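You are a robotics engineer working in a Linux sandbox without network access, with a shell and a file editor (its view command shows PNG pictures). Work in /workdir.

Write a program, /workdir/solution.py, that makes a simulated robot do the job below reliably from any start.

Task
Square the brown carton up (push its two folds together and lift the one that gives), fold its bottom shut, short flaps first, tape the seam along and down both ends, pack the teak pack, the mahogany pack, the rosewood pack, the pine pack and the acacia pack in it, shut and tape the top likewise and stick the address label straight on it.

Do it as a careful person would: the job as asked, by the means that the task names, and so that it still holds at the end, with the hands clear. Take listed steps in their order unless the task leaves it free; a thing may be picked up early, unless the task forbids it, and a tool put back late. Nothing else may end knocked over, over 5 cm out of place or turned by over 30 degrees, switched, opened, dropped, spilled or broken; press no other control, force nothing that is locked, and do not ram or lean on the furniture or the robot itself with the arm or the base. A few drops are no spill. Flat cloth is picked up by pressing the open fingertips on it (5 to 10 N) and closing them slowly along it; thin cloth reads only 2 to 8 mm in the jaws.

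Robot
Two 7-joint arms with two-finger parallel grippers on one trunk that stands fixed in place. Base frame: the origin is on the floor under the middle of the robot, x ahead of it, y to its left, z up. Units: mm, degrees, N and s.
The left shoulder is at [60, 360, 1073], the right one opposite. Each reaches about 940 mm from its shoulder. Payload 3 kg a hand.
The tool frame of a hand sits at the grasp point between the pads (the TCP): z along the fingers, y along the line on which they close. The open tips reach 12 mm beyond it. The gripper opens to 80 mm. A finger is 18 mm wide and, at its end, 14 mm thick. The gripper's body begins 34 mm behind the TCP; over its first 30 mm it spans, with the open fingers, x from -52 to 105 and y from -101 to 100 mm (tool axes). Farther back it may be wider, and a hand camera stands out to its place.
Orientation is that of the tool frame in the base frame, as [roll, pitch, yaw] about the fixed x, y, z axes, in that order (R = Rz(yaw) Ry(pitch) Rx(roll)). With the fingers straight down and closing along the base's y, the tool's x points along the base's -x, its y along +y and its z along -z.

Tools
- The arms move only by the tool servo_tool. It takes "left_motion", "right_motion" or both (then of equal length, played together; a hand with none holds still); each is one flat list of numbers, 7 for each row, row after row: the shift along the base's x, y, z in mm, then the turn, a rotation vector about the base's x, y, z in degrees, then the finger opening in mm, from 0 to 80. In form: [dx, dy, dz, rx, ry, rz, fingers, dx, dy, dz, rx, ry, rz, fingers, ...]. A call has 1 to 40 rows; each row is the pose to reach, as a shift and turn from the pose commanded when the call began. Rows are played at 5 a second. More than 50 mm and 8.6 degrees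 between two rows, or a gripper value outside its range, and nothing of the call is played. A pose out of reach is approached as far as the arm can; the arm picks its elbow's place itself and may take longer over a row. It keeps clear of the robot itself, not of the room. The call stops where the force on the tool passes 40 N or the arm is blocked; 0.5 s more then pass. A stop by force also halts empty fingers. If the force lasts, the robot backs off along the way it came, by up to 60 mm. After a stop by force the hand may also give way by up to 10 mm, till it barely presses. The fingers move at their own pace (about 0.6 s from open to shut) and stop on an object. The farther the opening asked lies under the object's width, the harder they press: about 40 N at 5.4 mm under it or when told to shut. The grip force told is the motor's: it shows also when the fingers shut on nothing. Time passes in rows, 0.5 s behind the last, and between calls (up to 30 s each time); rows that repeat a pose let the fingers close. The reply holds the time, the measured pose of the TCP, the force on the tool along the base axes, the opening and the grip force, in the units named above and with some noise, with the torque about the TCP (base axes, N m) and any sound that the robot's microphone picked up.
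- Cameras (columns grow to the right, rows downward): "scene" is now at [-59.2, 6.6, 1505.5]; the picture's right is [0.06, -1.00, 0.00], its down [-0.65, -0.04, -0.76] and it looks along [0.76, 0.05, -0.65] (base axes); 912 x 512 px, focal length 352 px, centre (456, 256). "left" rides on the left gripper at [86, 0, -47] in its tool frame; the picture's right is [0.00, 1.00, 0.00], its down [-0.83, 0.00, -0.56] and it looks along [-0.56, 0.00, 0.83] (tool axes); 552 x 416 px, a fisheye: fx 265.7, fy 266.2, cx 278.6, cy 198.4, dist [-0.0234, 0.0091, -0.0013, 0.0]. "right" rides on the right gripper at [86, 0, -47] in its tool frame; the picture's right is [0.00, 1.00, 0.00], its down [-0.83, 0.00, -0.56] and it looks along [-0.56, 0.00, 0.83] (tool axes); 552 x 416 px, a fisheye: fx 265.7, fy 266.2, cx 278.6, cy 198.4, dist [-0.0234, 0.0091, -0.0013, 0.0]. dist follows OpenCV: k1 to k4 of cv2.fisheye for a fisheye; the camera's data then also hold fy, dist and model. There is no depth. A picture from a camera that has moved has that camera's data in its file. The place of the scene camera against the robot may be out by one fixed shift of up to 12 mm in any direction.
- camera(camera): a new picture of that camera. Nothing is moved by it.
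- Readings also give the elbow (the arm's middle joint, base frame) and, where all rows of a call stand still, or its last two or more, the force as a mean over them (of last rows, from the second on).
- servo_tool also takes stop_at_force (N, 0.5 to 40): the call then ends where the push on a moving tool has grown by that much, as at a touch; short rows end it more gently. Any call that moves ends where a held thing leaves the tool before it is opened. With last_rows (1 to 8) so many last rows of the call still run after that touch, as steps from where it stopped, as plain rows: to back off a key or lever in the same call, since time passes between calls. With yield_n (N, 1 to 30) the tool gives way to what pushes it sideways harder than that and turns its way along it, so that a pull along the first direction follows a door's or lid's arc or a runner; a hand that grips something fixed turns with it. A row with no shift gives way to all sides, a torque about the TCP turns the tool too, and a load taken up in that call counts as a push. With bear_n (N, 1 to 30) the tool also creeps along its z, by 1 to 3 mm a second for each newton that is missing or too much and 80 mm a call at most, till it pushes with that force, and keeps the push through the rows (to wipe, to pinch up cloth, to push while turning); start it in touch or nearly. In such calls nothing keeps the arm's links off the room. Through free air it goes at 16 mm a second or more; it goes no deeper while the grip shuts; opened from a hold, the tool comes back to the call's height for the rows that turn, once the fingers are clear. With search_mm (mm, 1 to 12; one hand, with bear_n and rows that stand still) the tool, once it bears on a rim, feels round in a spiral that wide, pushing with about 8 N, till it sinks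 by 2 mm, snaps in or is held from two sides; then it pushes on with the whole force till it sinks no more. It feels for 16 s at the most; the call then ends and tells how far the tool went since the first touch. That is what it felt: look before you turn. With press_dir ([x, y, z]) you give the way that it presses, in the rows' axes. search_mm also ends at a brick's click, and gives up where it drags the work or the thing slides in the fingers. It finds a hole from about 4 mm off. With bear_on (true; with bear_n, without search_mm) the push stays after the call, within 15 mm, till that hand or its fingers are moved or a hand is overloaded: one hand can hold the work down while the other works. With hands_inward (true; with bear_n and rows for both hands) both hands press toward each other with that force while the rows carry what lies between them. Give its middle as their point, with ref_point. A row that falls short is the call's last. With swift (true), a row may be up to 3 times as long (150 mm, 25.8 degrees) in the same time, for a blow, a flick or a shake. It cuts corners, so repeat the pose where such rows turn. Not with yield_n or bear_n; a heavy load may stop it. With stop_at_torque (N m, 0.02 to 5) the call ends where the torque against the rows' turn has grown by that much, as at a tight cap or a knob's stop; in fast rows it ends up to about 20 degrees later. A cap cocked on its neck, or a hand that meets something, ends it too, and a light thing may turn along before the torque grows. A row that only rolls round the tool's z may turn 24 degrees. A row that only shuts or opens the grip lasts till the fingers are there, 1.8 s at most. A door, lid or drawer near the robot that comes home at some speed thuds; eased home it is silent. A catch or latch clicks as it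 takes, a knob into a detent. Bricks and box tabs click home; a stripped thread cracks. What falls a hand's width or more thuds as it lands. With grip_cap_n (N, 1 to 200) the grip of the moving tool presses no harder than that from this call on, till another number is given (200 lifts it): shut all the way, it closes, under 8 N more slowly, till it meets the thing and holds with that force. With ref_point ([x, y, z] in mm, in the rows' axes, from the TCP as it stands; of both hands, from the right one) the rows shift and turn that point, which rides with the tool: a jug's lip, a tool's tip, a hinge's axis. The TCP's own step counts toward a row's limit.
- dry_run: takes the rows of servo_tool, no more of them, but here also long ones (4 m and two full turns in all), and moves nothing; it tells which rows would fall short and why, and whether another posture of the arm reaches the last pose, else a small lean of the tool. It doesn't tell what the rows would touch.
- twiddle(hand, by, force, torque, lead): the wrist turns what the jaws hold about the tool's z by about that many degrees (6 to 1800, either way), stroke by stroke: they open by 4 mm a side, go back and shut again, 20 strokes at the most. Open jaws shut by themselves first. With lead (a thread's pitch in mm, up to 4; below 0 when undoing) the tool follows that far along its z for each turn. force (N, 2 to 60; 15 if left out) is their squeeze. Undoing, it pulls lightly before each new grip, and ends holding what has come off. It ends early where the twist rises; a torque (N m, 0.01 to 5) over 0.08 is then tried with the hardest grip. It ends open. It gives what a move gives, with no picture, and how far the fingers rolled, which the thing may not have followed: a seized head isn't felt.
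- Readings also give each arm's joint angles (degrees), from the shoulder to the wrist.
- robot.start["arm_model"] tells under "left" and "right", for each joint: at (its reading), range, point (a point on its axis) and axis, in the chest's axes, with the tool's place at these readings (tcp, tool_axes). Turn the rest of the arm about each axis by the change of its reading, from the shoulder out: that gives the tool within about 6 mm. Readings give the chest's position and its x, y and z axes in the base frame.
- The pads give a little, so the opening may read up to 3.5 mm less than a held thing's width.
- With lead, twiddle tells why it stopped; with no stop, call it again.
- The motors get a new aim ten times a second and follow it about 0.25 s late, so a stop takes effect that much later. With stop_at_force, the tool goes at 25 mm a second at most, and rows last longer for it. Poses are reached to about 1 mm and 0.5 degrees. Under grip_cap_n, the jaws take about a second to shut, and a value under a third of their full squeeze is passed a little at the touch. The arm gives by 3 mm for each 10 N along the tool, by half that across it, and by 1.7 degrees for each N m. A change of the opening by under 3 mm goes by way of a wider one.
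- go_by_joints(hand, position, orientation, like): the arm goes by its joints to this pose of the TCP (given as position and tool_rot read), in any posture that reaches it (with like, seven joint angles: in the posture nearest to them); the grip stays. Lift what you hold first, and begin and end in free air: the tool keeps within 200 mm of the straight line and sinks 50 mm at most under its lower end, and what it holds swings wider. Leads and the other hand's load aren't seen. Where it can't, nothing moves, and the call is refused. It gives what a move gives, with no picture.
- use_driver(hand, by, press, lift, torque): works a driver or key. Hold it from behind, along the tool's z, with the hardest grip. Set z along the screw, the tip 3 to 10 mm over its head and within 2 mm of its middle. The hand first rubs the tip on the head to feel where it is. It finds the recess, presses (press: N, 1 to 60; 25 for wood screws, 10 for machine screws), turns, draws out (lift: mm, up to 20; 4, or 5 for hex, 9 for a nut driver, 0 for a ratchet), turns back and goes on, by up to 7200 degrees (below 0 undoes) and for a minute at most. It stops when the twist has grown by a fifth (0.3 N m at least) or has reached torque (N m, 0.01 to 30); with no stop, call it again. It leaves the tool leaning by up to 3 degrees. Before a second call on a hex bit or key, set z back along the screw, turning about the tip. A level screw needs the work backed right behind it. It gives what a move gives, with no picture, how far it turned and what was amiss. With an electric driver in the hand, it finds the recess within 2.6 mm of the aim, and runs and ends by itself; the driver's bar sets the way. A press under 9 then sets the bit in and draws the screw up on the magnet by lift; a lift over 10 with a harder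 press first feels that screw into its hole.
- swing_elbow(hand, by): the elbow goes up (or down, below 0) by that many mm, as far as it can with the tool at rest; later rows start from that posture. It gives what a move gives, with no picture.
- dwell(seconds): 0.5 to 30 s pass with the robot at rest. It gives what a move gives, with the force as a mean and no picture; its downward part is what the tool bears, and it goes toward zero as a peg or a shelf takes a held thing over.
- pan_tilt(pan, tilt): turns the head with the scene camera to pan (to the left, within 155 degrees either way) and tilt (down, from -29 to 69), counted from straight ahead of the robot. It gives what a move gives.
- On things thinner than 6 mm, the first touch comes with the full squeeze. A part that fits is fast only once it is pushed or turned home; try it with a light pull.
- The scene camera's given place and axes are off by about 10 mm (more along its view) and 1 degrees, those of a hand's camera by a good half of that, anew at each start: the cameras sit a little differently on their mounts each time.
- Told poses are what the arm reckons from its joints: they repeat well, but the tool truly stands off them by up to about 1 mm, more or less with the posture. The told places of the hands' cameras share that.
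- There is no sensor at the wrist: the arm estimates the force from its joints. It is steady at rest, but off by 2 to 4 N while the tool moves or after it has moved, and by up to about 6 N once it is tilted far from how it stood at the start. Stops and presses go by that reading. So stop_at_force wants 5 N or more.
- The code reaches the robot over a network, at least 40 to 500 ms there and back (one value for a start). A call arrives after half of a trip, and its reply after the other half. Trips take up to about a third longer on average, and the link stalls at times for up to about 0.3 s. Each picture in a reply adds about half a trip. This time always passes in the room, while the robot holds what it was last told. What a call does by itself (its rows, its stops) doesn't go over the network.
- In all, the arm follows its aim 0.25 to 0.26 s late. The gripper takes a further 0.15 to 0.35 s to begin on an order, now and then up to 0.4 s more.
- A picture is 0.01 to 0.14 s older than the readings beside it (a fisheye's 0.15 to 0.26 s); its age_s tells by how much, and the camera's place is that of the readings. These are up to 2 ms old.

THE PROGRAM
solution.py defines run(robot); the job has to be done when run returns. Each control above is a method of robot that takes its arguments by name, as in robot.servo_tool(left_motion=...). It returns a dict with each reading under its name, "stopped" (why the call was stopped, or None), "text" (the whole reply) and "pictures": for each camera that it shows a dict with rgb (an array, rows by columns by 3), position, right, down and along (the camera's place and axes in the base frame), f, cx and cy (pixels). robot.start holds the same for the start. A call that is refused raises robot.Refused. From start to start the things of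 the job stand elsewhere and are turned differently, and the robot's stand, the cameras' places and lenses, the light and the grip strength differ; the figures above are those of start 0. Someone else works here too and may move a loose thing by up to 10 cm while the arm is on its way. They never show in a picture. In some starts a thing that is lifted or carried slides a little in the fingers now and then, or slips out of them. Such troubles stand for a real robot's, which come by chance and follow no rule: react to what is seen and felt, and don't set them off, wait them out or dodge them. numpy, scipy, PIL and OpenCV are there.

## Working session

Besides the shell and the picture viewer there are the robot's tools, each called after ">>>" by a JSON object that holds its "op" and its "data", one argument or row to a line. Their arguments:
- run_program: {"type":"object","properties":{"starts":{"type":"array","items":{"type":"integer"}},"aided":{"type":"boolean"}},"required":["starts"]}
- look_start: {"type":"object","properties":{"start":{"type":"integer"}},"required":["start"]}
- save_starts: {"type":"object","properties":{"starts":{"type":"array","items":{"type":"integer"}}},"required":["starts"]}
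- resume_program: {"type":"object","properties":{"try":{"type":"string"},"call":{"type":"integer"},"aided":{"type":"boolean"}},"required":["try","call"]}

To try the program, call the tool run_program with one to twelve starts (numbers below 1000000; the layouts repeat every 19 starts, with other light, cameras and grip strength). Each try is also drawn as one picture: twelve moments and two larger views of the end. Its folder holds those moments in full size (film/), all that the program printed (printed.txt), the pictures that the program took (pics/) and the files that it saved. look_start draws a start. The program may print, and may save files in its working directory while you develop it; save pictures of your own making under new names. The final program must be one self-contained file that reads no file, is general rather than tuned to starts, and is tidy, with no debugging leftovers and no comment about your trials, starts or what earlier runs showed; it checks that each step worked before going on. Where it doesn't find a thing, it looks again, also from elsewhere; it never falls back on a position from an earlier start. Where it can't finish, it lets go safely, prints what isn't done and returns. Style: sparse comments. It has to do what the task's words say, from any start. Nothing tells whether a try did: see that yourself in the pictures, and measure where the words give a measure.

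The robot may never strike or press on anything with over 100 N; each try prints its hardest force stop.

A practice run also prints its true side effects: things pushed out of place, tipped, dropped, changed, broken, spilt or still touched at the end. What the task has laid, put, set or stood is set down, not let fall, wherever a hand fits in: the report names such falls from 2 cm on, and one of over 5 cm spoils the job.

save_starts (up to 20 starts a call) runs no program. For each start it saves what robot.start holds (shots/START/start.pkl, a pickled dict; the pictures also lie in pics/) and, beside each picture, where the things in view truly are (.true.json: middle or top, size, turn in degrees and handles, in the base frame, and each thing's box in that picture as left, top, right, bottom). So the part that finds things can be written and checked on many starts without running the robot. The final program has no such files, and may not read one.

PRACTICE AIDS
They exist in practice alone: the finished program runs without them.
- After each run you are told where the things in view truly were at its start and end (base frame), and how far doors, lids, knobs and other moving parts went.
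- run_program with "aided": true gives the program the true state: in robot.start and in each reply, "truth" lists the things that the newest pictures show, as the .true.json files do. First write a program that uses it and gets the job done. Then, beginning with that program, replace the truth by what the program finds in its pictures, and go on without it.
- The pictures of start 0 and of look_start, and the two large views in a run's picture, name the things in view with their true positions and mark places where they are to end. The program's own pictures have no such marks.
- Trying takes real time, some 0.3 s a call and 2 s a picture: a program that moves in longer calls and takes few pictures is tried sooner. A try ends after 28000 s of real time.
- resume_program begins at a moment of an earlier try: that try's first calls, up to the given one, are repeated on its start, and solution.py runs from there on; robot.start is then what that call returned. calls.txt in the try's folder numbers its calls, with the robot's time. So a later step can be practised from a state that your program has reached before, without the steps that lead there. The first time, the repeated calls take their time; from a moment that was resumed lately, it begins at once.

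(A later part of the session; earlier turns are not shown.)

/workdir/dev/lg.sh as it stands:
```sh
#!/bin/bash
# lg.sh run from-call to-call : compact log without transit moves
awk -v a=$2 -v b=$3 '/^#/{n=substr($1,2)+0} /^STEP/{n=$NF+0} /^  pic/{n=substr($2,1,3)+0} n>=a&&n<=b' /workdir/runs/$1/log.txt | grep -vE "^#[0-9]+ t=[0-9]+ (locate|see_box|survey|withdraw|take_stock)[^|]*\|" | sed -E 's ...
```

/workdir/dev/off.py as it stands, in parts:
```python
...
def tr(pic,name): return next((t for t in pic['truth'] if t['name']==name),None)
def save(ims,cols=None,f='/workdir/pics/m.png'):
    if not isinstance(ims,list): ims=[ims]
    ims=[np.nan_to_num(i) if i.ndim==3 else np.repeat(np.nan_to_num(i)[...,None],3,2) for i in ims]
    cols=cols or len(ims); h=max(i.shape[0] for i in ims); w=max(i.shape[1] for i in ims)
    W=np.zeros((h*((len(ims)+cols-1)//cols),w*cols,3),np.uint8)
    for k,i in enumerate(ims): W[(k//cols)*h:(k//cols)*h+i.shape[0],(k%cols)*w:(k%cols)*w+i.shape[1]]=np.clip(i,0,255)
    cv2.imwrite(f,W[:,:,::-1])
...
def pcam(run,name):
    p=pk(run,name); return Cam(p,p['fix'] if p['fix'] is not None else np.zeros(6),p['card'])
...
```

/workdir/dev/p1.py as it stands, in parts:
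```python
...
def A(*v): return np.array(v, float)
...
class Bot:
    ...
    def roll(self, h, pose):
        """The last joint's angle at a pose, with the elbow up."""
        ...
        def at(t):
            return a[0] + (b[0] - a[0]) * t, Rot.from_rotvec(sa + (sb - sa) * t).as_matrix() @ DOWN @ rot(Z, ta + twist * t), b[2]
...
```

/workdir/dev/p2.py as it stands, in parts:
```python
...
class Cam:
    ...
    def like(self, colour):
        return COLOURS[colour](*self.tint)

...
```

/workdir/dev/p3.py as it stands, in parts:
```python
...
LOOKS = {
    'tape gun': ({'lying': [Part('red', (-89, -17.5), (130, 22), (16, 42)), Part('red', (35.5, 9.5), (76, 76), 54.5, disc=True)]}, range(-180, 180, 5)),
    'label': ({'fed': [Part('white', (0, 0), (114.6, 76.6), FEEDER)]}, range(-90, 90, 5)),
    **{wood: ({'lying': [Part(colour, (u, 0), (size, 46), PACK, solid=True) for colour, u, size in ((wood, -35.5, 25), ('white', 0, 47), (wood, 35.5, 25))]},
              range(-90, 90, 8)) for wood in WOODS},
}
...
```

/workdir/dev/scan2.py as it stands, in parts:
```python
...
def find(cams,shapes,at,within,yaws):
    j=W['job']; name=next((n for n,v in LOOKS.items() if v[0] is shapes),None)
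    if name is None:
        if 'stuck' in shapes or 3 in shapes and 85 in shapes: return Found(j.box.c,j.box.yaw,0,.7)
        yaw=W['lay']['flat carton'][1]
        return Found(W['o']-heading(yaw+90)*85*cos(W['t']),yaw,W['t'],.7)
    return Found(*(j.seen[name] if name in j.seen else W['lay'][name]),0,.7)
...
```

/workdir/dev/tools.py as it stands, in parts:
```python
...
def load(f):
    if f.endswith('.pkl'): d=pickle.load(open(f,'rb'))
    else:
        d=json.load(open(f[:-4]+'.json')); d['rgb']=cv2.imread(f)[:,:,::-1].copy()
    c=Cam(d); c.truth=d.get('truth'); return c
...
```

View /workdir/pics/m.png

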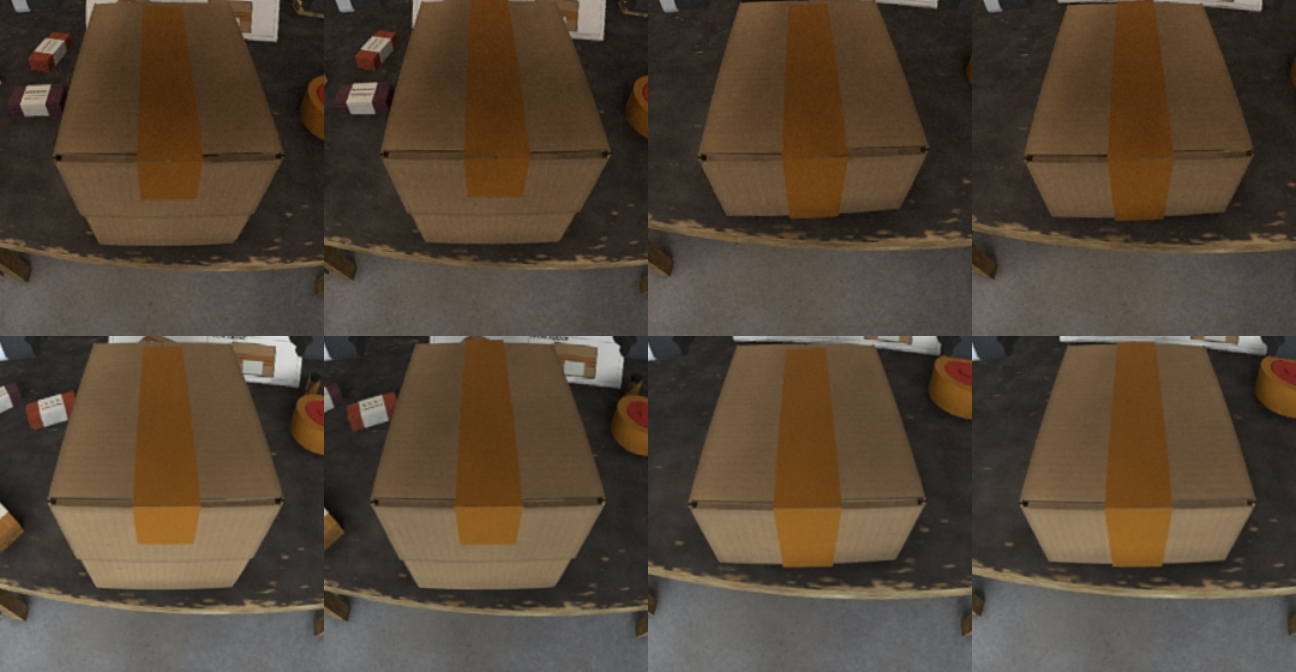

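```bash
cd /workdir/dev; grep -n "" ../runs/060_start218/log.txt | sed -n '/STEP tape (True,) call 585/,/STEP tape (True,) call 618/p' | cut -d: -f2- | sed -E 's/<[a-z_]+:[0-9]+//; s/\[ +/[/g; s/ +/ /g; s/\. / /g; s/\.\]/]/g' | cut -c1-420; ./lg.sh 060_start218 660 706 200
```

```text
STEP tape (True,) call 585
#586 t=1030 see_carton:633 | l [671 42 967] g[-0.2 0.7 -0.8] F[1 1 1] 60.1/0 q[20 25 3 103 38 42 -88] | r [680 -61 967] g[0.4 -0.6 -0.8] F[0 0 -1] 59.8/0 q[21 27 -1 99 38 51 -98]
#587 t=1033 see_carton:633 | l [588 161 1084] g[0.9 0.4 -1.8] F[0 -0 0] 79.9/0 q[26 0 -6 117 3 58 -44] | r [588 -180 1085] g[0.6 -0.4 -1.1] F[-1 0 -0] 79.8/0 q[29 0 -11 118 4 59 -46]
 pic 590l see_carton:634 ac [677.0, -36.0, 813.0] 95.0 0; back T 47.7; front B 90.0; front T 47.6; in [676.0, -9.0, 748.0] 5.0; left B 89.7; left T 87.7; left wall 89.3; ma [775.0, -23.0, 761.0] -84.0 0; pi [678.0, -36.0, 785.0] 95.0 0; right T 87.7; ro [677.0, -35.0, 757.0] -85.0 0; te [582.0, -42.0, 761.0] -84.0 0
 pic 591r see_carton:634 ac [677.0, -36.0, 813.0] 95.0 0; back T 47.7; front B 90.0; front T 47.6; in [676.0, -9.0, 748.0] 5.0; left B 89.7; left T 87.7; left wall 89.3; ma [775.0, -23.0, 761.0] -84.0 0; pi [678.0, -36.0, 785.0] 95.0 0; right T 87.7; ro [677.0, -35.0, 757.0] -85.0 0; te [582.0, -42.0, 761.0] -84.0 0
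 find box/3 x2 score 0.62 fit 0.71 [676.3 -9.7] 5.0 err [0.3 -0.7] -0.0
#593 t=1039 locate:619 | r [716 -247 949] g[0.1 -0.8 -0.6] F[-1 0 1] 79.8/0 q[28 29 -21 98 12 54 7]
#595 t=1041 locate:619 | r [716 -246 928] g[0.1 0.2 -0.2] F[-1 0 1] 79.8/0 q[27 30 -20 99 12 52 7]
 pic 596r locate:620 ac [677.0, -36.0, 813.0] 95.0 0; back B 90.0; back T 47.7; front T 47.6; in [676.0, -9.0, 748.0] 5.0; left T 87.7; ma [775.0, -23.0, 761.0] -84.0 0; pi [678.0, -36.0, 785.0] 95.0 0; right T 87.7; ro [677.0, -35.0, 757.0] -85.0 0; te [582.0, -42.0, 761.0] -84.0 0
 find tape gun/lying x1 score 0.92 fit 1.00 [753.5 -257.4] -20.5 err [0.5 -1.4] -0.5
#597 t=1042 locate:619 | r [716 -247 949] g[0.3 -0.5 -1.4] F[0 1 -0] 79.8/0 q[27 29 -20 98 12 54 7]
#598 t=1043 locate:619 | r [718 -244 949] g[0.9 -0.1 -0.6] F[0 0 -1] 79.8/0 q[29 29 -22 97 13 55 22]
#600 t=1045 locate:619 | r [717 -245 928] g[0 -0.9 -0.5] F[-0 2 1] 79.8/0 q[29 31 -22 98 14 52 21]
 pic 601r locate:620 ac [677.0, -36.0, 813.0] 95.0 0; back B 90.0; back T 47.7; front T 47.6; in [676.0, -9.0, 748.0] 5.0; left T 87.7; ma [775.0, -23.0, 761.0] -84.0 0; pi [678.0, -36.0, 785.0] 95.0 0; right T 87.7; ro [677.0, -35.0, 757.0] -85.0 0; te [582.0, -42.0, 761.0] -84.0 0
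 find tape gun/lying x1 score 0.92 fit 0.93 [754.5 -256.5] -20.5 err [1.5 -0.5] -0.5
#602 t=1048 take_gun:922 | r [713 -260 813] g[0.1 -0.6 -0.9] F[-0 2 0] 49.8/0 q[33 39 -23 112 12 14 26]
#603 t=1050 take_gun:923 | r [713 -259 769] g[-0.3 0.1 0.1] F[-0 3 3] 49.8/0 q[31 45 -20 110 14 11 25]
#604 t=1052 take_gun:924 | r [713 -259 769] g[-0 -0.1 0 ] F[-1 2 4] 21.8/31 q[31 45 -20 110 14 11 25]
#606 t=1057 tape:982 | l [582 -16 974] g[0.1 1.5 0.2] F[0 1 2] 79.9/0 q[46 15 -10 119 -51 26 85]
 !! a pose is out of reach ['left hand out of reach, approached as far as the arm can: row 1 (row 1: the arm would meet the other arm; short by 6.0 mm and 0.0 degrees)']
#608 t=1058 tape:982 | l [582 -17 957] g[0 0 0] F[-1 2 2] 79.9/0 q[47 17 -10 119 -53 25 88]
#609 t=1060 tape:993 | r [713 -259 792] g[0.2 -0.1 -1.6] F[0 2 -4] 21.8/31 q[32 42 -21 111 13 13 25]
#610 t=1061 tape:994 | r [713 -259 769] g[0.3 0 -1.2] F[0 1 -3] 21.8/31 q[31 45 -20 110 13 10 25]
#611 t=1063 tape:995 | r [713 -259 770] g[-0 0.1 -0.4] F[2 1 3] 49.8/0 q[31 45 -20 110 13 11 25]
#612 t=1065 tape:997 | l [582 -17 957] g[0.4 0.4 -0.2] F[1 1 1] 79.9/0 q[47 17 -10 119 -53 25 88] | r [713 -260 902] g[0.3 -0.5 -1.3] F[-0 1 0] 49.8/0 q[33 28 -24 115 1 22 32]
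TROUBLE OutOfReach('a pose is out of reach')
#613 t=1066 withdraw:558 | l [574 -0 957] g[0.2 0.9 -0.2] F[0 1 1] 79.9/0 q[47 15 -11 123 -55 24 89] | r [721 -276 902] g[-0.1 -0.7 -1.3] F[-1 2 0] 49.8/0 q[30 28 -23 113 2 23 29]
#614 t=1067 withdraw:567 | l [574 -1 1029] g[-0 0.3 -0.6] F[-0 -1 -0] 79.9/0 q[45 8 -8 122 -46 30 79]
#615 t=1069 withdraw:567 | r [722 -275 1029] g[0.7 -0.2 -0.7] F[-0 1 -0] 49.8/0 q[33 16 -26 110 -2 38 31]
#616 t=1073 withdraw:569 | l [430 470 1099] g[0.1 -0.1 -0.6] F[-1 -0 0] 79.9/0 q[30 -39 -40 142 -25 72 5] | r [431 -470 1100] g[1.1 -0.4 -0.3] F[-0 1 0] 79.9/0 q[21 -35 -33 143 -19 69 0]
STEP tape (True,) call 618
 pic 660r locate:620 ac [677.0, -36.0, 813.0] 95.0 0; back B 90.0; back T 47.7; front T 47.5; in [676.0, -8.0, 748.0] 5.0; left T 87.7; ma [775.0, -23.0, 761.0] -85.0 0; pi [678.0, -36.0, 785.0] 95.0 
 find tape gun/lying x1 score 0.93 fit 0.94 [754.5 -256.4] -20.5 err [0.5 -0.4] -0.5
#661 t=1138 take_gun:922 | r [714 -260 813] g[0.6 -0.7 -1 ] F[-1 2 0] 49.8/0
#662 t=1140 take_gun:923 | r [713 -259 769] g[0.2 0.2 0.3] F[-0 2 4] 49.8/0
#663 t=1142 take_gun:924 | r [713 -260 770] g[0.1 -0.9 0.5] F[2 2 3] 21.8/31
#665 t=1147 tape:982 | l [583 -17 973] g[1 0.4 -0.3] F[0 2 -1] 79.9/0
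#667 t=1149 tape:982 | l [583 -18 929] g[0.7 -0.2 0.2] F[-1 -0 -1] 79.9/0
#668 t=1151 tape:983 | l [583 -19 860] g[1.2 -1.5 8.1] F[0 0 17] 78.5/0
#669 t=1153 tape:984 | r [713 -260 829] g[0.1 -0.7 -0.4] F[0 2 -1] 0.0/24
 !! stopped in row 1 (right hand): the held thing left the tool; the commanded pose is now the measured one ['stopped in row 1 (right hand): the held thing left the tool; the commanded pose is now the
#670 t=1154 tape:986 | r [714 -261 831] g[0 0 0] F[-1 1 1] 0.0/24
TROUBLE Trouble('stopped in row 1 (right hand): the held thing left the tool; the commanded pose is now the measured one')
STEP tape (True,) call 676
#679 t=1171 see_carton:633 | l [588 161 1080] g[0.2 0.4 -5.2] F[2 -1 1] 79.9/0 | r [588 -179 1084] g[0.2 1.5 -1.9] F[0 0 -1] 79.8/0
 pic 682l see_carton:634 ac [678.0, -37.0, 813.0] 95.0 0; back T 51.1; front B 90.0; front T 51.1; in [676.0, -10.0, 748.0] 5.0; left B 89.7; left T 87.9; left wall 89.3; ma [776.0, -24.0, 761.0] -85.
 find box/3 x2 score 0.68 fit 0.73 [676.6 -10.6] 5.0 err [0.6 -0.6] 0.0
 pic 688r locate:620 ac [678.0, -37.0, 813.0] 95.0 0; back B 90.0; back T 51.1; front T 51.1; in [676.0, -10.0, 748.0] 5.0; left T 87.9; ma [776.0, -24.0, 761.0] -85.0 0; pi [679.0, -37.0, 785.0] 95.0
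 find tape gun/lying x1 score 0.93 fit 0.93 [751 -257.9] -19.6 err [1 -0.9] -0.6
#689 t=1182 take_gun:922 | r [708 -260 812] g[-1 1.4 -1.5] F[-0 1 -1] 49.8/0
#690 t=1185 take_gun:923 | r [708 -260 768] g[-1.1 1.3 -0.9] F[-2 1 3] 49.8/0
#691 t=1187 take_gun:924 | r [708 -260 768] g[-1 1.4 -1.1] F[-2 1 3] 21.8/31
#693 t=1190 tape:982 | l [582 -18 969] g[-0.1 0.4 -4.8] F[-0 -0 -0] 79.9/0
#695 t=1192 tape:982 | l [582 -18 924] g[-0.4 0.4 -4.8] F[0 1 -1] 79.9/0
 !! stopped in row 8 (left hand): the force on the tool passed its limit at 40 N (the readings are from after the stop); the commanded pose is now the measured one ['stopped in row 8 (left hand): the 
#696 t=1195 tape:983 | l [583 -19 863] g[0 0 0] F[-0 4 9] 79.9/0
#697 t=1196 tape:993 | r [712 -259 794] g[-0.4 0.1 -0.1] F[-1 2 -4] 21.8/31
#698 t=1198 tape:994 | r [712 -259 770] g[-0.4 0.1 -0.3] F[0 2 -4] 21.8/31
#699 t=1199 tape:995 | r [713 -259 770] g[0.4 0.2 0.4] F[1 2 2] 49.8/0
#700 t=1201 tape:997 | l [583 -19 900] g[0 -0.3 -3.9] F[1 1 0] 79.9/0 | r [713 -259 903] g[0.1 -0.1 -0.9] F[-1 1 -1] 49.8/0
TROUBLE Trouble('stopped in row 8 (left hand): the force on the tool passed its limit at 40 N (the readings are from after the stop); the commanded pose is now the measured one')
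```

```bash
cd /workdir/dev; ./lg.sh 060_start222 126 200 230
```

```text
#126 t=238 fold_long:885 | l [671 171 1043] g[-0.1 -0 0.3] F[1 1 -1] 59.9/0 | r [678 70 1042] g[-0.8 0.5 -0.7] F[-1 0 -1] 59.9/0
STEP tape (True,) call 126
#127 t=238 see_carton:633 | l [671 171 1053] g[0 -0.2 -0.3] F[1 1 1] 59.9/0 | r [678 70 1052] g[-1 0.4 -0.7] F[-1 -0 0] 59.9/0
#128 t=241 see_carton:633 | l [586 291 1086] g[-0.3 0.1 0.3] F[2 2 0] 79.9/0 | r [586 -50 1086] g[-0.3 -0.1 0 ] F[1 -0 0] 79.9/0
 pic 131l see_carton:634 back B 47.3; back T 0.7; front B 47.4; front T 1.1; in [677.0, 121.0, 921.0] -175.0; left B 92.1; right B 91.8
 find box/3 x2 score 0.63 fit 0.58 [675.6 121.7] 4.7 err [-1.4 0.7] -0.3
 pic 136r locate:620 back B 47.3; back T 0.7; front B 47.4; in [677.0, 121.0, 921.0] -175.0; right B 91.8
 find tape gun/lying x1 score 0.94 fit 0.94 [742.9 -161.9] 5.0 err [-1.1 1.1] 0.0
#137 t=249 slide_gun:905 | r [699 -183 816] g[-0.2 -0.2 -0.2] F[-0 0 1] 50.0/0
#138 t=251 slide_gun:906 | r [700 -183 785] g[0.1 0.2 -0.7] F[0 1 1] 50.0/0
#139 t=252 slide_gun:907 | r [700 -183 785] g[0.1 0.1 -0.6] F[-0 -0 1] 21.9/39
#140 t=254 slide_gun:909 | r [696 -142 785] g[-0.2 0.5 -0.6] F[1 1 0] 21.9/39
#141 t=256 slide_gun:910 | r [696 -143 785] g[-0.2 0.4 -0.6] F[0 1 -0] 50.0/0
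#142 t=257 slide_gun:911 | r [696 -143 845] g[-0.1 0.2 -0.6] F[-0 -1 -1] 50.0/0
 pic 147r locate:620 back B 47.3; back T 0.7; front B 47.4; in [677.0, 121.0, 921.0] -175.0; left B 92.1; right B 91.8
 find tape gun/lying x1 score 0.92 fit 0.94 [739.2 -120.9] 5.0 err [-0.8 1.1] -0.0
#148 t=263 take_gun:922 | r [703 -141 814] g[0.3 -0.1 -0.5] F[1 -1 1] 50.0/0
#149 t=266 take_gun:923 | r [703 -141 769] g[-0.2 0.3 0.1] F[-0 1 3] 50.0/0
#150 t=267 take_gun:924 | r [702 -141 769] g[-0.7 0.2 -0.4] F[-0 1 1] 21.9/38
#152 t=271 tape:982 | l [581 113 1059] g[-0.4 -0.8 0.3] F[1 1 0] 79.9/0
#154 t=273 tape:982 | l [581 113 1014] g[-0.2 -0.6 0.4] F[2 -0 -1] 79.9/0
#155 t=275 tape:983 | l [582 113 943] g[0.2 -1.4 7 ] F[3 1 17] 79.1/0
#156 t=277 tape:984 | r [702 -141 828] g[-0.6 -0.3 -0.5] F[0 1 -4] 21.9/39
 !! stopped in row 12 (right hand): the held thing left the tool; the commanded pose is now the measured one ['stopped in row 12 (right hand): the held thing left the tool; the commanded pose is now the measured one']
#157 t=280 tape:986 | r [653 -121 1168] g[0 0 0] F[1 1 0] 0.0/30 heard: thud
TROUBLE Trouble('stopped in row 12 (right hand): the held thing left the tool; the commanded pose is now the measured one')
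STEP tape (True,) call 163
#166 t=294 see_carton:633 | l [587 293 1082] g[0 0.6 -3.3] F[1 -1 2] 79.9/0 | r [587 -48 1087] g[-0.2 0.1 1 ] F[-0 1 0] 79.9/0
 pic 169l see_carton:634 back B 52.3; back T 1.3; front B 52.3; front T 0.6; in [677.0, 120.0, 921.0] -175.0; left B 92.1; right B 91.7
 find box/3 x2 score 0.63 fit 0.62 [676.1 122 ] 4.9 err [-0.9 2 ] -0.1
 pic 174r locate:620 back B 52.3; back T 1.3; front B 52.3; in [677.0, 120.0, 921.0] -175.0; left B 92.1; right B 91.7
 find tape gun/lying x1 score 0.92 fit 0.92 [719.5 -192.5] 31.7 err [-1.5 1.5] -0.3
 pic 179r locate:620 back B 52.3; front B 52.3; in [677.0, 120.0, 921.0] -175.0; left B 92.1; right B 91.7
 find tape gun/lying x1 score 0.90 fit 0.93 [721.2 -192.1] 31.7 err [0.2 1.9] -0.3
 !! stopped in row 3 (right hand): the force on the tool passed its limit at 40 N (the readings are from after the stop); the commanded pose is now the measured one ['stopped in row 3 (right hand): the force on the tool passed its
#180 t=307 slide_gun:905 | r [692 -229 828] g[0 0 0] F[-2 2 2] 49.7/0
TROUBLE Trouble('stopped in row 3 (right hand): the force on the tool passed its limit at 40 N (the readings are from after the stop); the commanded pose is now the measured one')
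STEP tape (True,) call 186
#189 t=321 see_carton:633 | l [588 292 1085] g[0.2 -0.2 -0.3] F[3 2 2] 79.9/0 | r [588 -49 1087] g[0.5 -0.8 1.1] F[-2 0 -1] 79.7/0
 pic 192l see_carton:634 back B 52.3; back T 1.3; front B 52.3; front T 0.6; in [677.0, 120.0, 921.0] -175.0; left B 92.1; right B 91.7
 find box/3 x2 score 0.63 fit 0.63 [675.8 121.9] 4.8 err [-1.2 1.9] -0.2
 pic 197r locate:620 back B 52.3; front B 52.3; in [677.0, 120.0, 921.0] -175.0; left B 92.1; right B 91.7
 find tape gun/lying x1 score 0.89 fit 0.94 [719 -193.6] 31.5 err [-2 0.4] -0.5
 !! stopped in row 3 (right hand): the force on the tool passed its limit at 40 N (the readings are from after the stop); the commanded pose is now the measured one ['stopped in row 3 (right hand): the force on the tool passed its
#198 t=330 slide_gun:905 | r [689 -230 828] g[0 0 0] F[-1 1 3] 49.4/0
TROUBLE Trouble('stopped in row 3 (right hand): the force on the tool passed its limit at 40 N (the readings are from after the stop); the commanded pose is now the measured one')
```

```bash
cd /workdir/dev
grep -E "STEP|find tape gun|TROUBLE" ../runs/060_start218/log.txt | cut -c1-110 | head -60; grep -lr "left the tool" ../runs/*/printed.txt ../runs/*/calls.txt 2>/dev/null
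```

```text
STEP take_stock () call 0
  find tape gun x6 NONE (first shape: score 0.08 fit 0.11) [818.  198.3] -140
  find tape gun/lying x6 score 0.88 fit 1.00 [ 755.7 -257.6] -2.7 err [ 0.7 -1.6] -0.7
STEP square () call 23
STEP stand_up () call 64
STEP fold_short (160, 0, 4) call 76
STEP swing (4.0,) call 93
STEP fold_long () call 116
STEP tape (True,) call 123
  find tape gun/lying x1 score 0.92 fit 0.98 [ 753.3 -249.1] -4.9 err [ 0.3 -1.1] 0.1
STEP spin (364.0,) call 169
STEP tape (False,) call 209
  find tape gun/lying x1 score 0.93 fit 0.94 [ 755.  -249.7] -5.2 err [-0.  -1.7] -0.2
STEP spin (270,) call 244
STEP lay_down () call 274
STEP set_upright () call 286
STEP pack ('teak',) call 306
STEP pack ('mahogany',) call 341
STEP pack ('rosewood',) call 377
STEP pack ('pine',) call 440
STEP pack ('acacia',) call 488
STEP centre () call 521
STEP fold_short (141, 9, 25) call 544
STEP swing (4.0,) call 554
STEP fold_long () call 578
STEP tape (True,) call 585
  find tape gun/lying x1 score 0.92 fit 1.00 [ 753.5 -257.4] -20.5 err [ 0.5 -1.4] -0.5
  find tape gun/lying x1 score 0.92 fit 0.93 [ 754.5 -256.5] -20.5 err [ 1.5 -0.5] -0.5
TROUBLE OutOfReach('a pose is out of reach')
STEP tape (True,) call 618
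  find tape gun/lying x1 score 0.92 fit 0.93 [ 754.6 -256. ] -20.5 err [ 0.6 -1. ] -0.5
TROUBLE OutOfReach('a pose is out of reach')
STEP tape (True,) call 648
  find tape gun/lying x1 score 0.93 fit 0.94 [ 754.5 -256.4] -20.5 err [ 0.5 -0.4] -0.5
TROUBLE Trouble('stopped in row 1 (right hand): the held thing left the tool; the commanded pose is now the me
STEP tape (True,) call 676
  find tape gun/lying x1 score 0.93 fit 0.93 [ 751.  -257.9] -19.6 err [ 1.  -0.9] -0.6
TROUBLE Trouble('stopped in row 8 (left hand): the force on the tool passed its limit at 40 N (the readings ar
../runs/040_start10/printed.txt
../runs/041_start6/printed.txt
../runs/047_start6/printed.txt
../runs/053_start6/printed.txt
../runs/060_start218/printed.txt
../runs/060_start222/printed.txt
```

```bash
cd /workdir/dev; for r in 218 226 222 219; do echo == $r; grep -E "find (carton|box)" ../runs/060_start$r/log.txt | sed -E 's/ +/ /g; s/find //; s/x[0-9]+ //; s/score /s/; s/fit /f/; s/\[[^]]*\] [-0-9.]+ err//' | tr '\n' ';' | cut -c1-1500; echo; done; grep -E "STEP" ../runs/060_start219/log.txt | tr '\n' ';' | sed 's/STEP //g; s/call //g'
```

```text
== 218
 carton/2 s0.65 f0.81  [3.9 0.5] -0.3; carton/2 s0.77 f0.74  [ 1. -2.1] -0.1; carton/2 s0.76 f0.80  [ 1.1 -1.7] -0.2; carton/12 s0.79 f0.70  [ 6.8 -4.8] -1.2; carton/92 s0.82 f0.70  [-0.3 -1.5] -0.4; carton/92 s0.82 f0.70  [-0.3 -1.5] -0.4; box/85 s0.48 f0.69  [1.7 4.6] -0.2; box/3 s0.64 f0.62  [ 0.7 -1.7] -0.8; box/3 s0.60 f0.64  [-0.8 -1.5] -0.3; box/3 s0.60 f0.63  [-0.8 -1.5] -0.3; box/3 s0.61 f0.64  [-0.3 -2.1] -0.7; box/3 s0.78 f0.81  [-1. -1.8] -0.7; box/3 s0.78 f0.82  [ 1.5 -1.3] -1.0; box/3 s0.78 f0.83  [ 1.6 -1.3] -0.9; box/3 s0.78 f0.82  [ 1.6 -1.6] -0.4; box/3 s0.76 f0.84  [ 0.7 -0.4] -0.8; box/3 s0.77 f0.84  [ 0.7 -0.4] -0.8; box/3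 s0.87 f0.75  [-87.3 -1.5] -0.0; box/85 s0.58 f0.67  [ 1.3 -1.2] -0.7; box/85 s0.55 f0.68  [ 1.4 -1.2] 0.0; box/85 s0.49 f0.69  [ 1.1 -0.7] -0.7; box/85 s0.49 f0.69  [ 1.1 -0.7] -0.7; box/85 s0.49 f0.69  [ 0.5 -1.3] -0.1; box/85 s0.33 f0.73  [ 0.6 -0. ] -0.8; box/85 s0.41 f0.70  [ 0.7 -0.4] -0.7; box/85 s0.45 f0.69  [ 0.8 -1.7] 0.2; box/85 s0.44 f0.71  [ 0.7 -0.4] -0.4; box/85 s0.44 f0.71  [ 0.7 -0.4] -0.4; box/3 s0.49 f0.66  [ 0.6 -0.9] -0.3; box/3 s0.63 f0.68  [ 0.4 -1.7] -0.2; box/3 s0.63 f0.68  [ 0.4 -1.7] -0.2; box/3 s0.62 f0.71  [ 0.3 -0.7] -0.0; box/3 s0.64 f0.77  [ 0.2 -0.8] -0.1; box/3 s0.64 f0.72  [ 0.1 -1.7] -0.1; box/3 s0.68 f0.73  [ 0.6 -0.6] 0.0;

== 226
 carton/2 s0.60 f0.76  [19.2 6.1] 1.9; carton/2 s0.81 f0.78  [-0.7 1.5] -0.0; carton/2 s0.82 f0.85  [-2.2 -0.3] 0.2; carton/8 s0.77 f0.83  [ 3. -6.] -0.9; carton/92 s0.79 f0.59  [-1.6 1.8] 0.9; carton/92 s0.78 f0.59  [-1.7 1.7] 0.9; box/85 s0.50 f0.70  [ 0.9 -1.2] 0.2; box/3 s0.64 f0.60  [-0.5 -0.4] 0.5; box/3 s0.60 f0.55  [-1.9 -1.5] 0.2; box/3 s0.59 f0.55  [-1.9 -1.5] 0.2; box/3 s0.59 f0.56  [-2.4 -1.1] -0.1; box/3 s0.75 f0.71  [-2.2 -1.9] -0.4; box/3 s0.75 f0.73  [ 0.5 -0.7] 0.0; box/3 s0.75 f0.73  [ 0.5 -0.8] 0.0; box/3 s0.75 f0.73  [ 0.2 -1.1] -0.6; box/3 s0.79 f0.80  [-1.3 1.8] -0.0; box/3 s0.80 f0.81  [-1.3 1.8] -0.0; box/3 s0.88 f0.71  [-88.2 -0.9] 0.1; box/85 s0.68 f0.75  [-0.3 0.4] 0.3; box/85 s0.63 f0.70  [-0.7 0.7] 0.7; box/85 s0.58 f0.69  [-0.8 0.6] 0.2; box/85 s0.41 f0.68  [-0.9 -0.1] 0.5; box/85 s0.50 f0.70  [-0.9 -0. ] 0.4; box/85 s0.50 f0.70  [-1. -0.3] 0.5; box/85 s0.52 f0.69  [-0.3 0.6] 0.3; box/85 s0.51 f0.69  [-0.3 0.6] 0.3; box/3 s0.49 f0.62  [-0.6 0.4] 0.1; box/3 s0.61 f0.62  [-0.2 -0.2] 0.2; box/3 s0.61 f0.62  [-0.2 -0.2] 0.2; box/3 s0.68 f0.67  [-0.4 -1.7] 0.3; box/3 s0.86 f0.89  [-1.4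 -1.8] 0.2; box/3 s0.84 f0.85  [-3.5 -1.1] 0.6; box/3 s0.84 f0.85  [-3.5 -1.1] 0.6; box/3 s0.85 f0.88  [-3.5 -0.9] 0.5; box/3 s0.85 f0.90  [-3.4 -0.6] 0.7; box/3 s0.59 f0.83  [-2.3 0.5] 0.1; box/3 s0.62 f0.82  [-2.6 0.1] 0.1; box/3 s0.62 f0.83  [-2.4 -0.1] 0.6; box/3 s0.62 f0.82  [-2.8 0.3] -0.0;

== 222
 carton/2 s0.86 f0.52 [696.4 129.5] 1.4; carton/2 s0.81 f0.78  [-0.4 0.6] -0.2; carton/2 s0.81 f0.90  [-1.3 1.4] 0.1; carton/10 s0.81 f0.88  [ 3.4 -1.1] -1.0; carton/92 s0.81 f0.69  [-1.2 1.1] -0.0; carton/92 s0.81 f0.68  [-1.2 1.1] -0.0; box/85 s0.52 f0.69  [1.9 1. ] 0.2; box/3 s0.66 f0.68  [1.1 0.5] 0.4; box/3 s0.63 f0.58  [-1. 0.6] 0.4; box/3 s0.63 f0.58  [-1. 0.6] 0.5; box/3 s0.63 f0.58  [-1.4 0.7] -0.3; box/3 s0.63 f0.62  [-0.9 2. ] -0.1; box/3 s0.63 f0.63  [-1.2 1.9] -0.2; box/3 s0.64 f0.60  [-1.5 1.9] -0.2;

== 219
 carton/2 s0.73 f0.73 [639.2 -34.1] 3.6; carton/2 s0.83 f0.63  [0.5 0.9] -0.4; carton/2 s0.84 f0.84  [-0.1 0. ] -0.2; carton/8 s0.79 f0.79  [ 0.7 -3.5] -0.2; carton/92 s0.84 f0.67  [-0.3 1. ] -1.1; carton/92 s0.83 f0.67  [-0.3 1. ] -1.1; box/85 s0.51 f0.67  [ 3.1 -0.3] 0.2; box/3 s0.66 f0.63  [ 1.2 -1.1] -0.3; box/3 s0.61 f0.63  [-0.7 -0.2] -0.1; box/3 s0.61 f0.63  [-0.7 -0.2] -0.1; box/3 s0.63 f0.65  [-0.7 -1.2] -0.3; box/3 s0.77 f0.80  [-0.9 -0.8] -0.0; box/3 s0.78 f0.78  [0.1 0.9] 0.0; box/3 s0.78 f0.78  [0.1 0.9] 0.0; box/3 s0.77 f0.78  [0.5 0.2] -0.6; box/3 s0.77 f0.76  [0. 1.] -0.4; box/3 s0.77 f0.76  [0. 1.] -0.5; box/3 s0.90 f0.67  [-87.6 -1.7] 0.5; box/85 s0.62 f0.67  [ 1.2 -0.5] 0.3; box/85 s0.59 f0.65  [ 0.4 -0.5] 0.5; box/85 s0.52 f0.66  [ 1. -0.3] 0.4; box/85 s0.38 f0.64  [ 1. -0.3] 0.4; box/85 s0.38 f0.64  [ 1. -0.3] 0.4; box/85 s0.35 f0.56  [0.3 2.4] 0.2; box/85 s0.35 f0.57  [0.1 2.5] 0.1; box/85 s0.36 f0.63  [ 0.9 -0.8] -0.3; box/85 s0.43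 f0.61  [0.3 2.8] -0.4; box/85 s0.46 f0.62  [ 0.5 -0.6] -0.3; box/85 s0.48 f0.65  [ 1.2 -1.3] -0.2; box/85 s0.48 f0.65  [ 1.2 -1.2] -0.2; box/3 s0.51 f0.67  [ 0.9 -0. ] -0.3; box/3 s0.63 f0.67  [ 0.2 -0. ] -0.2; box/3 s0.64 f0.67  [ 0.2 -0. ] -0.2; box/3 s0.69 f0.73  [ 1. -0.4] -0.0; box/3 s0.71 f0.68  [ 0.7 -1.1] -0.1; box/3 s0.85 f0.93  [-0.4 0.1] -0.1; box/3 s0.84 f0.88  [-0.7 0.2] 0.2; box/3 s0.84 f0.86  [-0.7 0.3] 0.2; box/3 s0.84 f0.82  [-1. 1.3] 0.1; box/3 s0.84 f0.84  [-0.6 0.9] 0.2; box/3 s0.58 f0.83  [-1. 0.5] 0.2; b

take_stock () 0;square () 22;stand_up () 63;fold_short (160, 0, 4) 75;swing (4.0,) 93;fold_long () 117;tape (True,) 124;spin (364.0,) 179;tape (False,) 219;spin (270,) 254;lay_down () 284;set_upright () 296;pack ('teak',) 316;pack ('mahogany',) 351;pack ('rosewood',) 401;pack ('pine',) 447;pack ('acacia',) 533;centre () 566;fold_short (141, 9, 25) 589;swing (4.0,) 599;fold_long () 623;tape (True,) 630;tape (True,) 657;spin (364.0,) 702;tape (False,) 742;tape (False,) 763;label () 804;label () 842;label () 891;label () 914;
```

```bash
cd /workdir/dev; grep -E "^#[0-9]+ t=[0-9]+ (swing|spin|roll)" ../runs/060_start218/log.txt | awk '{n=substr($1,2)+0} n>240' | sed -E 's/ q\[[^]]*\]//g; s/<[a-z_]+:[0-9]+//; s/\[ +/[/g; s/ +/ /g; s/\. / /g; s/\.\]/]/g; s/ F\[[^]]*\] [0-9.]+\/[0-9]+//g' | grep -vE ":(797|760|798|801)\b" | cut -c1-120 | awk 'NR<=70' | grep -E "swing" ; python3 - <<'E'
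exec(open('off.py').read())
run='060_start218'
for g in sorted(glob.glob('/workdir/runs/%s/[0-9]*.pkl'%run)):
    p=pickle.load(open(g,'rb')); t=tr(p,'red tape gun'); c=tr(p,'brown carton inside')
    if t and 230<int(os.path.basename(g)[:3])<600: print(os.path.basename(g),t['centre'],t['yaw'],c and c['top'],c and c['yaw'])
E
```

```text
#391 t=690 swing:799 | l [593 -8 908] g[-0.5 0.8 -0.2]
#392 t=692 swing:802 | l [588 -39 909] g[-0.5 0.8 -0.1]
#393 t=694 swing:803 | l [587 -39 909] g[-0.8 0.7 -0.5]
#394 t=695 swing:804 | l [588 -39 969] g[-0.2 0.7 -0.4]
#535 t=925 swing:799 | l [589 -38 908] g[-0.5 0.5 -0.6]
#536 t=926 swing:802 | l [588 -9 908] g[-0.1 0.7 -0.8]
#537 t=928 swing:803 | l [588 -10 909] g[-0.2 0.5 -0.1]
#538 t=929 swing:804 | l [588 -10 969] g[0 0.4 -0.6]
#568 t=996 swing:799 | l [586 -8 908] g[-0.4 0.9 -0.3]
#569 t=1002 swing:802 | l [669 78 908] g[-0 1.4 -0.7]
#570 t=1004 swing:803 | l [669 78 909] g[0.2 0.9 -0.1]
#571 t=1005 swing:804 | l [668 77 969] g[-0.4 0.1 -0.2]
596r.pkl [753.0, -256.0, 769.0] -20.0 [676.0, -9.0, 748.0] 5.0
```

```bash
cd /workdir/dev; ./lg.sh 060_start218 274 306 150 | grep -v pic; head -c 1500 ../runs/060_start218/calls.txt | tail -c 600; ls ../runs/060_start218/film | head -20
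```

```text
 find box/3 x2 score 0.76 fit 0.84 [676.7 -10.4] 90.2 err [0.7 -0.4] -0.8
STEP lay_down () call 274
 find box/3 x2 score 0.77 fit 0.84 [676.7 -10.4] 90.2 err [0.7 -0.4] -0.8
#277 t=510 roll:755 | l [679 168 1000] g[-0.2 0.7 -0.4] F[-3 1 0] 19.6/0 | r [681 -189 1000] g[0.2 -0.4 -0.1] F[-1 -2 -2] 20.4/0
#280 t=514 roll:755 | l [679 168 925] g[-0.2 -0.1 -0.3] F[-3 1 -1] 19.6/0 | r [680 -189 924] g[-0 -0.3 -0.7] F[-1 -2 -2] 20.4/0
#281 t=515 roll:756 | l [679 143 880] g[-0.5 -0 -0.3] F[-4 2 0] 19.6/0 | r [681 -163 881] g[0.5 0.4 1.2] F[-1 -0 3] 20.4/0
#282 t=517 roll:757 | l [680 128 880] g[0.3 7.5 -0.4] F[-4 12 2] 19.3/0 | r [681 -149 880] g[0.9 -7.4 -0.1] F[-0 -13 2] 20.4/0
#283 t=521 roll:764 | l [723 128 839] g[0.8 7 -1.6] F[-3 12 0] 19.6/0 | r [723 -149 838] g[0.6 -7.9 -1.9] F[-1 -14 -1] 20.4/0
#284 t=522 roll:767 | l [723 129 824] g[1.4 8 -0.3] F[-2 13 2] 19.6/0 | r [724 -148 826] g[1.6 -6.5 2.1] F[0 -13 5] 20.4/0
#285 t=524 roll:768 | l [721 136 824] g[-0.8 0.3 -0 ] F[-3 1 0] 19.6/0 | r [721 -156 824] g[-0.6 -0 -0.6] F[-1 -2 -1] 20.4/0
#286 t=526 roll:769 | l [723 168 999] g[0.7 0 -0.6] F[-4 2 -1] 19.6/0 | r [723 -189 999] g[1.1 -0.6 -0.6] F[-1 -2 -2] 20.4/0
STEP set_upright () call 286
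#287 t=527 see_carton:633 | l [722 169 1044] g[-0.1 0.6 -0.2] F[-4 -1 0] 19.6/0 | r [722 -188 1044] g[0.2 -0 -0.1] F[-2 -2 0] 20.4/0
#290 t=535 see_carton:633 | l [586 161 1086] g[-0.2 0.6 -0.1] F[-2 -1 2] 79.9/0 | r [586 -181 1084] g[-0.1 -0.4 -1.4] F[-0 -0 0] 79.8/0
 find box/3 x2 score 0.87 fit 0.75 [676.7 -11.5] 90.0 err [-87.3 -1.5] -0.0
#297 t=543 roll:755 | l [697 167 1001] g[-0.1 0.7 1.2] F[-3 0 -0] 19.6/0 | r [697 -190 1000] g[0.3 -0.2 0.1] F[-1 -2 -0] 20.4/0
#300 t=546 roll:755 | l [696 167 926] g[-0.7 0.4 0.1] F[-3 -0 1] 19.6/0 | r [696 -190 925] g[-0.8 -0.6 -0.1] F[-1 -2 -0] 20.4/0
#301 t=547 roll:756 | l [696 142 880] g[-0.5 0 0 ] F[-5 0 -1] 19.6/0 | r [698 -165 882] g[1.2 -0.4 1.6] F[-1 -3 4] 20.4/0
#302 t=549 roll:757 | l [697 127 880] g[0.2 7.3 -0.4] F[-4 12 2] 19.7/1 | r [698 -150 881] g[1.3 -7.4 0.8] F[-1 -13 3] 20.4/0
#303 t=553 roll:764 | l [728 129 829] g[0.8 7.7 -1.3] F[-3 9 -0] 19.7/0 | r [727 -148 828] g[0.1 -6.8 -1.8] F[-1 -12 -2] 20.4/0
#304 t=555 roll:767 | l [728 129 816] g[1.4 8.1 1.5] F[-3 10 2] 19.7/0 | r [728 -147 816] g[1.3 -6.2 1.8] F[-2 -13 5] 20.4/0
#305 t=556 roll:768 | l [726 136 814] g[-0.6 0.3 -0.1] F[-3 -1 0] 19.6/0 | r [727 -157 813] g[-0.4 -0.4 -0.8] F[-1 -1 -0] 20.4/0
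#306 t=558 roll:769 | l [726 169 999] g[-1 0.6 -0.6] F[-3 -0 0] 19.6/0 | r [727 -189 999] g[0 -0.4 -1.1] F[-1 -3 -1] 20.4/0
STEP pack ('teak',) call 306
o_tool
48 84.9 s servo_tool
49 85.9 s servo_tool
50 87.4 s servo_tool
51 88.9 s servo_tool
52 95.2 s servo_tool
53 100.6 s servo_tool
54 104.5 s servo_tool
55 120.1 s dwell
56 122.2 s servo_tool
57 124.9 s servo_tool
58 126.2 s servo_tool
59 127.0 s servo_tool
60 129.3 s servo_tool
61 130.3 s swing_elbow
62 131.2 s swing_elbow
63 131.4 s camera
64 131.7 s camera
65 137.0 s swing_elbow
66 138.0 s swing_elbow
67 142.2 s servo_tool
68 144.2 s swing_elbow
69 145.2 s swing_elbow
70 146.2 s servo_tool
71 147.5 s servo_tool
72 149.4 s servo_tool
73 153.3 s servo_tool
74 154.9 s servo_tool
75 156.2 s 00_0s.png
01_35s.png
02_80s.png
03_137s.png
04_197s.png
05_279s.png
06_429s.png
07_600s.png
08_781s.png
09_918s.png
10_1084s.png
11_1212s.png
```

```bash
cd /workdir/dev; python3 - <<'E'
exec(open('off.py').read())
run='060_start218'
shapes,yaws=LOOKS['tape gun']
for g in sorted(glob.glob('/workdir/runs/%s/[0-9]*r.pkl'%run)):
    n=os.path.basename(g)[:-4]
    if 240<int(n[:3])<600:
        f=find([pcam(run,n)],shapes,A(755,-250),60,range(-40,20,5))
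        print(n,f and (f.at[:2],round(f.yaw,1),round(f.score,2)),end='; ')
E
```

```text
244r (array([ 755.4, -250.2]), np.float64(-5.2), 0.87); 250r (array([ 755.3, -250.5]), np.float64(-5.3), 0.91); 274r (array([ 755.5, -250.4]), np.float64(-5.3), 0.91); 294r (array([ 755.4, -253.2]), np.float64(-12.0), 0.87); 313r (array([ 754. , -257.2]), np.float64(-20.4), 0.91); 348r (array([ 754.2, -257.6]), np.float64(-20.4), 0.91); 384r (array([ 753.9, -257.6]), np.float64(-20.5), 0.91); 400r (array([ 753.9, -257.6]), np.float64(-20.5), 0.91); 447r (array([ 754. , -257.5]), np.float64(-20.4), 0.91); 495r (array([ 753.8, -257.8]), np.float64(-20.4), 0.9); 528r (array([ 753.8, -257.8]), np.float64(-20.4), 0.91); 544r (array([ 754.1, -257.4]), np.float64(-20.4), 0.91); 561r (array([ 753.8, -257.5]), np.float64(-20.4), 0.91); 578r (array([ 753.5, -257.4]), np.float64(-20.4), 0.91); 591r (array([ 753.9, -257.5]), np.float64(-20.5), 0.92); 596r (array([ 753.5, -257.4]), np.float64(-20.5), 0.92); 
```

```bash
cd /workdir/runs; for r in 040_start10 041_start6 047_start6 053_start6; do echo == $r; grep -B2 -A2 "left the tool" $r/printed.txt | sed -E 's/ +/ /g' | cut -c1-230 | head -14; done
```

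```text
== 040_start10
 back in tool [-32.1 16.8 89.9] [807.0, -298.0, 769.0] 20.0 0 grip 49.9 0.0 err [-0.3 -0.4 -0.2]
-60 0 gripped in tool [-59.1 17.2 0. ] [806.0, -296.0, 769.0] 20.0 0 grip 22.1 22.0 err [0.6 0.3 0. ]
 STOP stopped in row 9 (right hand): the held thing left the tool; the commanded pose is now the measured one []
Traceback (most recent call last):
--
 File "solution.py", line 129, in play
 raise Trouble(why)
<run_path>.Trouble: stopped in row 9 (right hand): the held thing left the tool; the commanded pose is now the measured one
== 041_start6
 r [ 703.5 -343.6 769.9] err [-0.6 -0.2 0.9] 0.4 F [ 1.3 -1.1 1.3] gap 22.0 21.1 [ 16 42 -11 113 42 8 -36] [512. 28. -5.]
 T: C [675.0, 40.0, 876.0] yaw -180.0 tilt 90; back B 90; front B 90; in [676.0, -47.0, 921.0] -180.0; left B 91; right B 90
 STOP stopped in row 3 (right hand): the held thing left the tool; the commanded pose is now the measured one []
Traceback (most recent call last):
--
 File "solution.py", line 129, in play
 raise Trouble(why)
<run_path>.Trouble: stopped in row 3 (right hand): the held thing left the tool; the commanded pose is now the measured one
== 047_start6
teak [581. 299. 754.] 86.0
pack t=404.1 [581.8 298.6 764.4] err [ 0.8 -0.4 -0.6] 0.2 F [-0.4 -0.4 -0.3] T [0.05, -0.14, 0.25] gap 45.8 21.0 [ 14 30 -6 130 9 20 -94] []
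 STOP stopped in row 5 (left hand): the held thing left the tool; the commanded pose is now the measured one []
teak [567. 303. 754.] 81.0
pack t=416.0 [566.9 302.7 765.4] err [-0.1 -0.3 0.4] 0.2 F [-0.5 -0.7 -1. ] T [0.03, 0.05, 0.11] gap 45.8 20.1 [ 14 29 -6 133 9 18 -99] []
== 053_start6
 l [581.7 -50.5 860. ] err [ 0.2 -1.5 8.5] 0.4 F [-1.8 0.2 15. ] gap 78.5 0.0 [ 60 34 -25 114 -54 12 93] [504. 34. 71.]
 r [ 703.7 -343.1 769.7] err [-0.4 0.3 0.7] 0.4 F [ 0.1 -1.1 1.9] gap 23.2 21.3 [ -2 41 3 116 -1 4 -4] [513. 28. -6.]
 STOP stopped in row 10 (right hand): the held thing left the tool; the commanded pose is now the measured one []
slipped t=674.7
 r [ 650.6 -295.2 1083.7] err [0. 0. 0.] 0.0 F [ 0.8 -1.5 -2.1] gap 0.0 15.2 [ 0 -1 6 124 6 38 1] [478. 62. 3.]
--
 l [581.6 -50.9 863.8] err [ 0.1 -1.9 12.3] 0.6 F [-0.7 -0.9 7.1] gap 79.5 0.1 [ 60 33 -25 115 -54 12 93] [503. 34. 71.]
 r [ 703.3 -342.4 769.7] err [-0.8 1. 0.7] 0.3 F [ 1.7 -0.5 2.8] gap 22.0 20.4 [ -1 41 2 117 -1 3 -4] [511. 27. -5.]
 STOP stopped in row 12 (right hand): the held thing left the tool; the commanded pose is now the measured one []
slipped t=689.7
 r [ 653. -287.1 1083.7] err [0. 0. 0.] 0.0 F [ 1.1 -1.1 -2.2] gap 0.0 13.2 [ 0 0 5 122 20 41 2] [482. 63. 9.]
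```

```bash
cd /workdir/dev; grep -B2 -E "box/85 x2 score 0.3[35]" ../runs/060_start21[89]/log.txt | cut -c1-70; python3 - <<'E'
exec(open('off.py').read())
ims=[]
for run,n in (('060_start218',400),('060_start219',467)):
    L=[l for l in open('/workdir/runs/%s/log.txt'%run)]
    k=next(i for i,l in enumerate(L) if 'box/85 x2 score 0.33' in l or 'box/85 x2 score 0.35' in l)
    names=[l.split()[1] for l in L[k-2:k] if l.startswith('  pic')]
    for nm in names:
        c=pcam(run,nm); ims+= [c.rgb[::-1,::-1][40:300,130:430], (c.like('brown')*255)[::-1,::-1][40:300,130:430]]
save(ims,4)
E
```

```text
../runs/060_start218/log.txt-  pic 446l see_carton:634<see_box:644 bac
../runs/060_start218/log.txt-  pic 447r see_carton:634<see_box:644 bac
../runs/060_start218/log.txt:  find box/85 x2 score 0.33 fit 0.73 [676
--
../runs/060_start219/log.txt-  pic 469l see_carton:634<see_box:644 bac
../runs/060_start219/log.txt-  pic 470r see_carton:634<see_box:644 bac
../runs/060_start219/log.txt:  find box/85 x2 score 0.35 fit 0.56 [674
--
../runs/060_start219/log.txt-  pic 493l see_carton:634<see_box:644 bac
../runs/060_start219/log.txt-  pic 494r see_carton:634<see_box:644 bac
../runs/060_start219/log.txt:  find box/85 x2 score 0.35 fit 0.57 [674
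```

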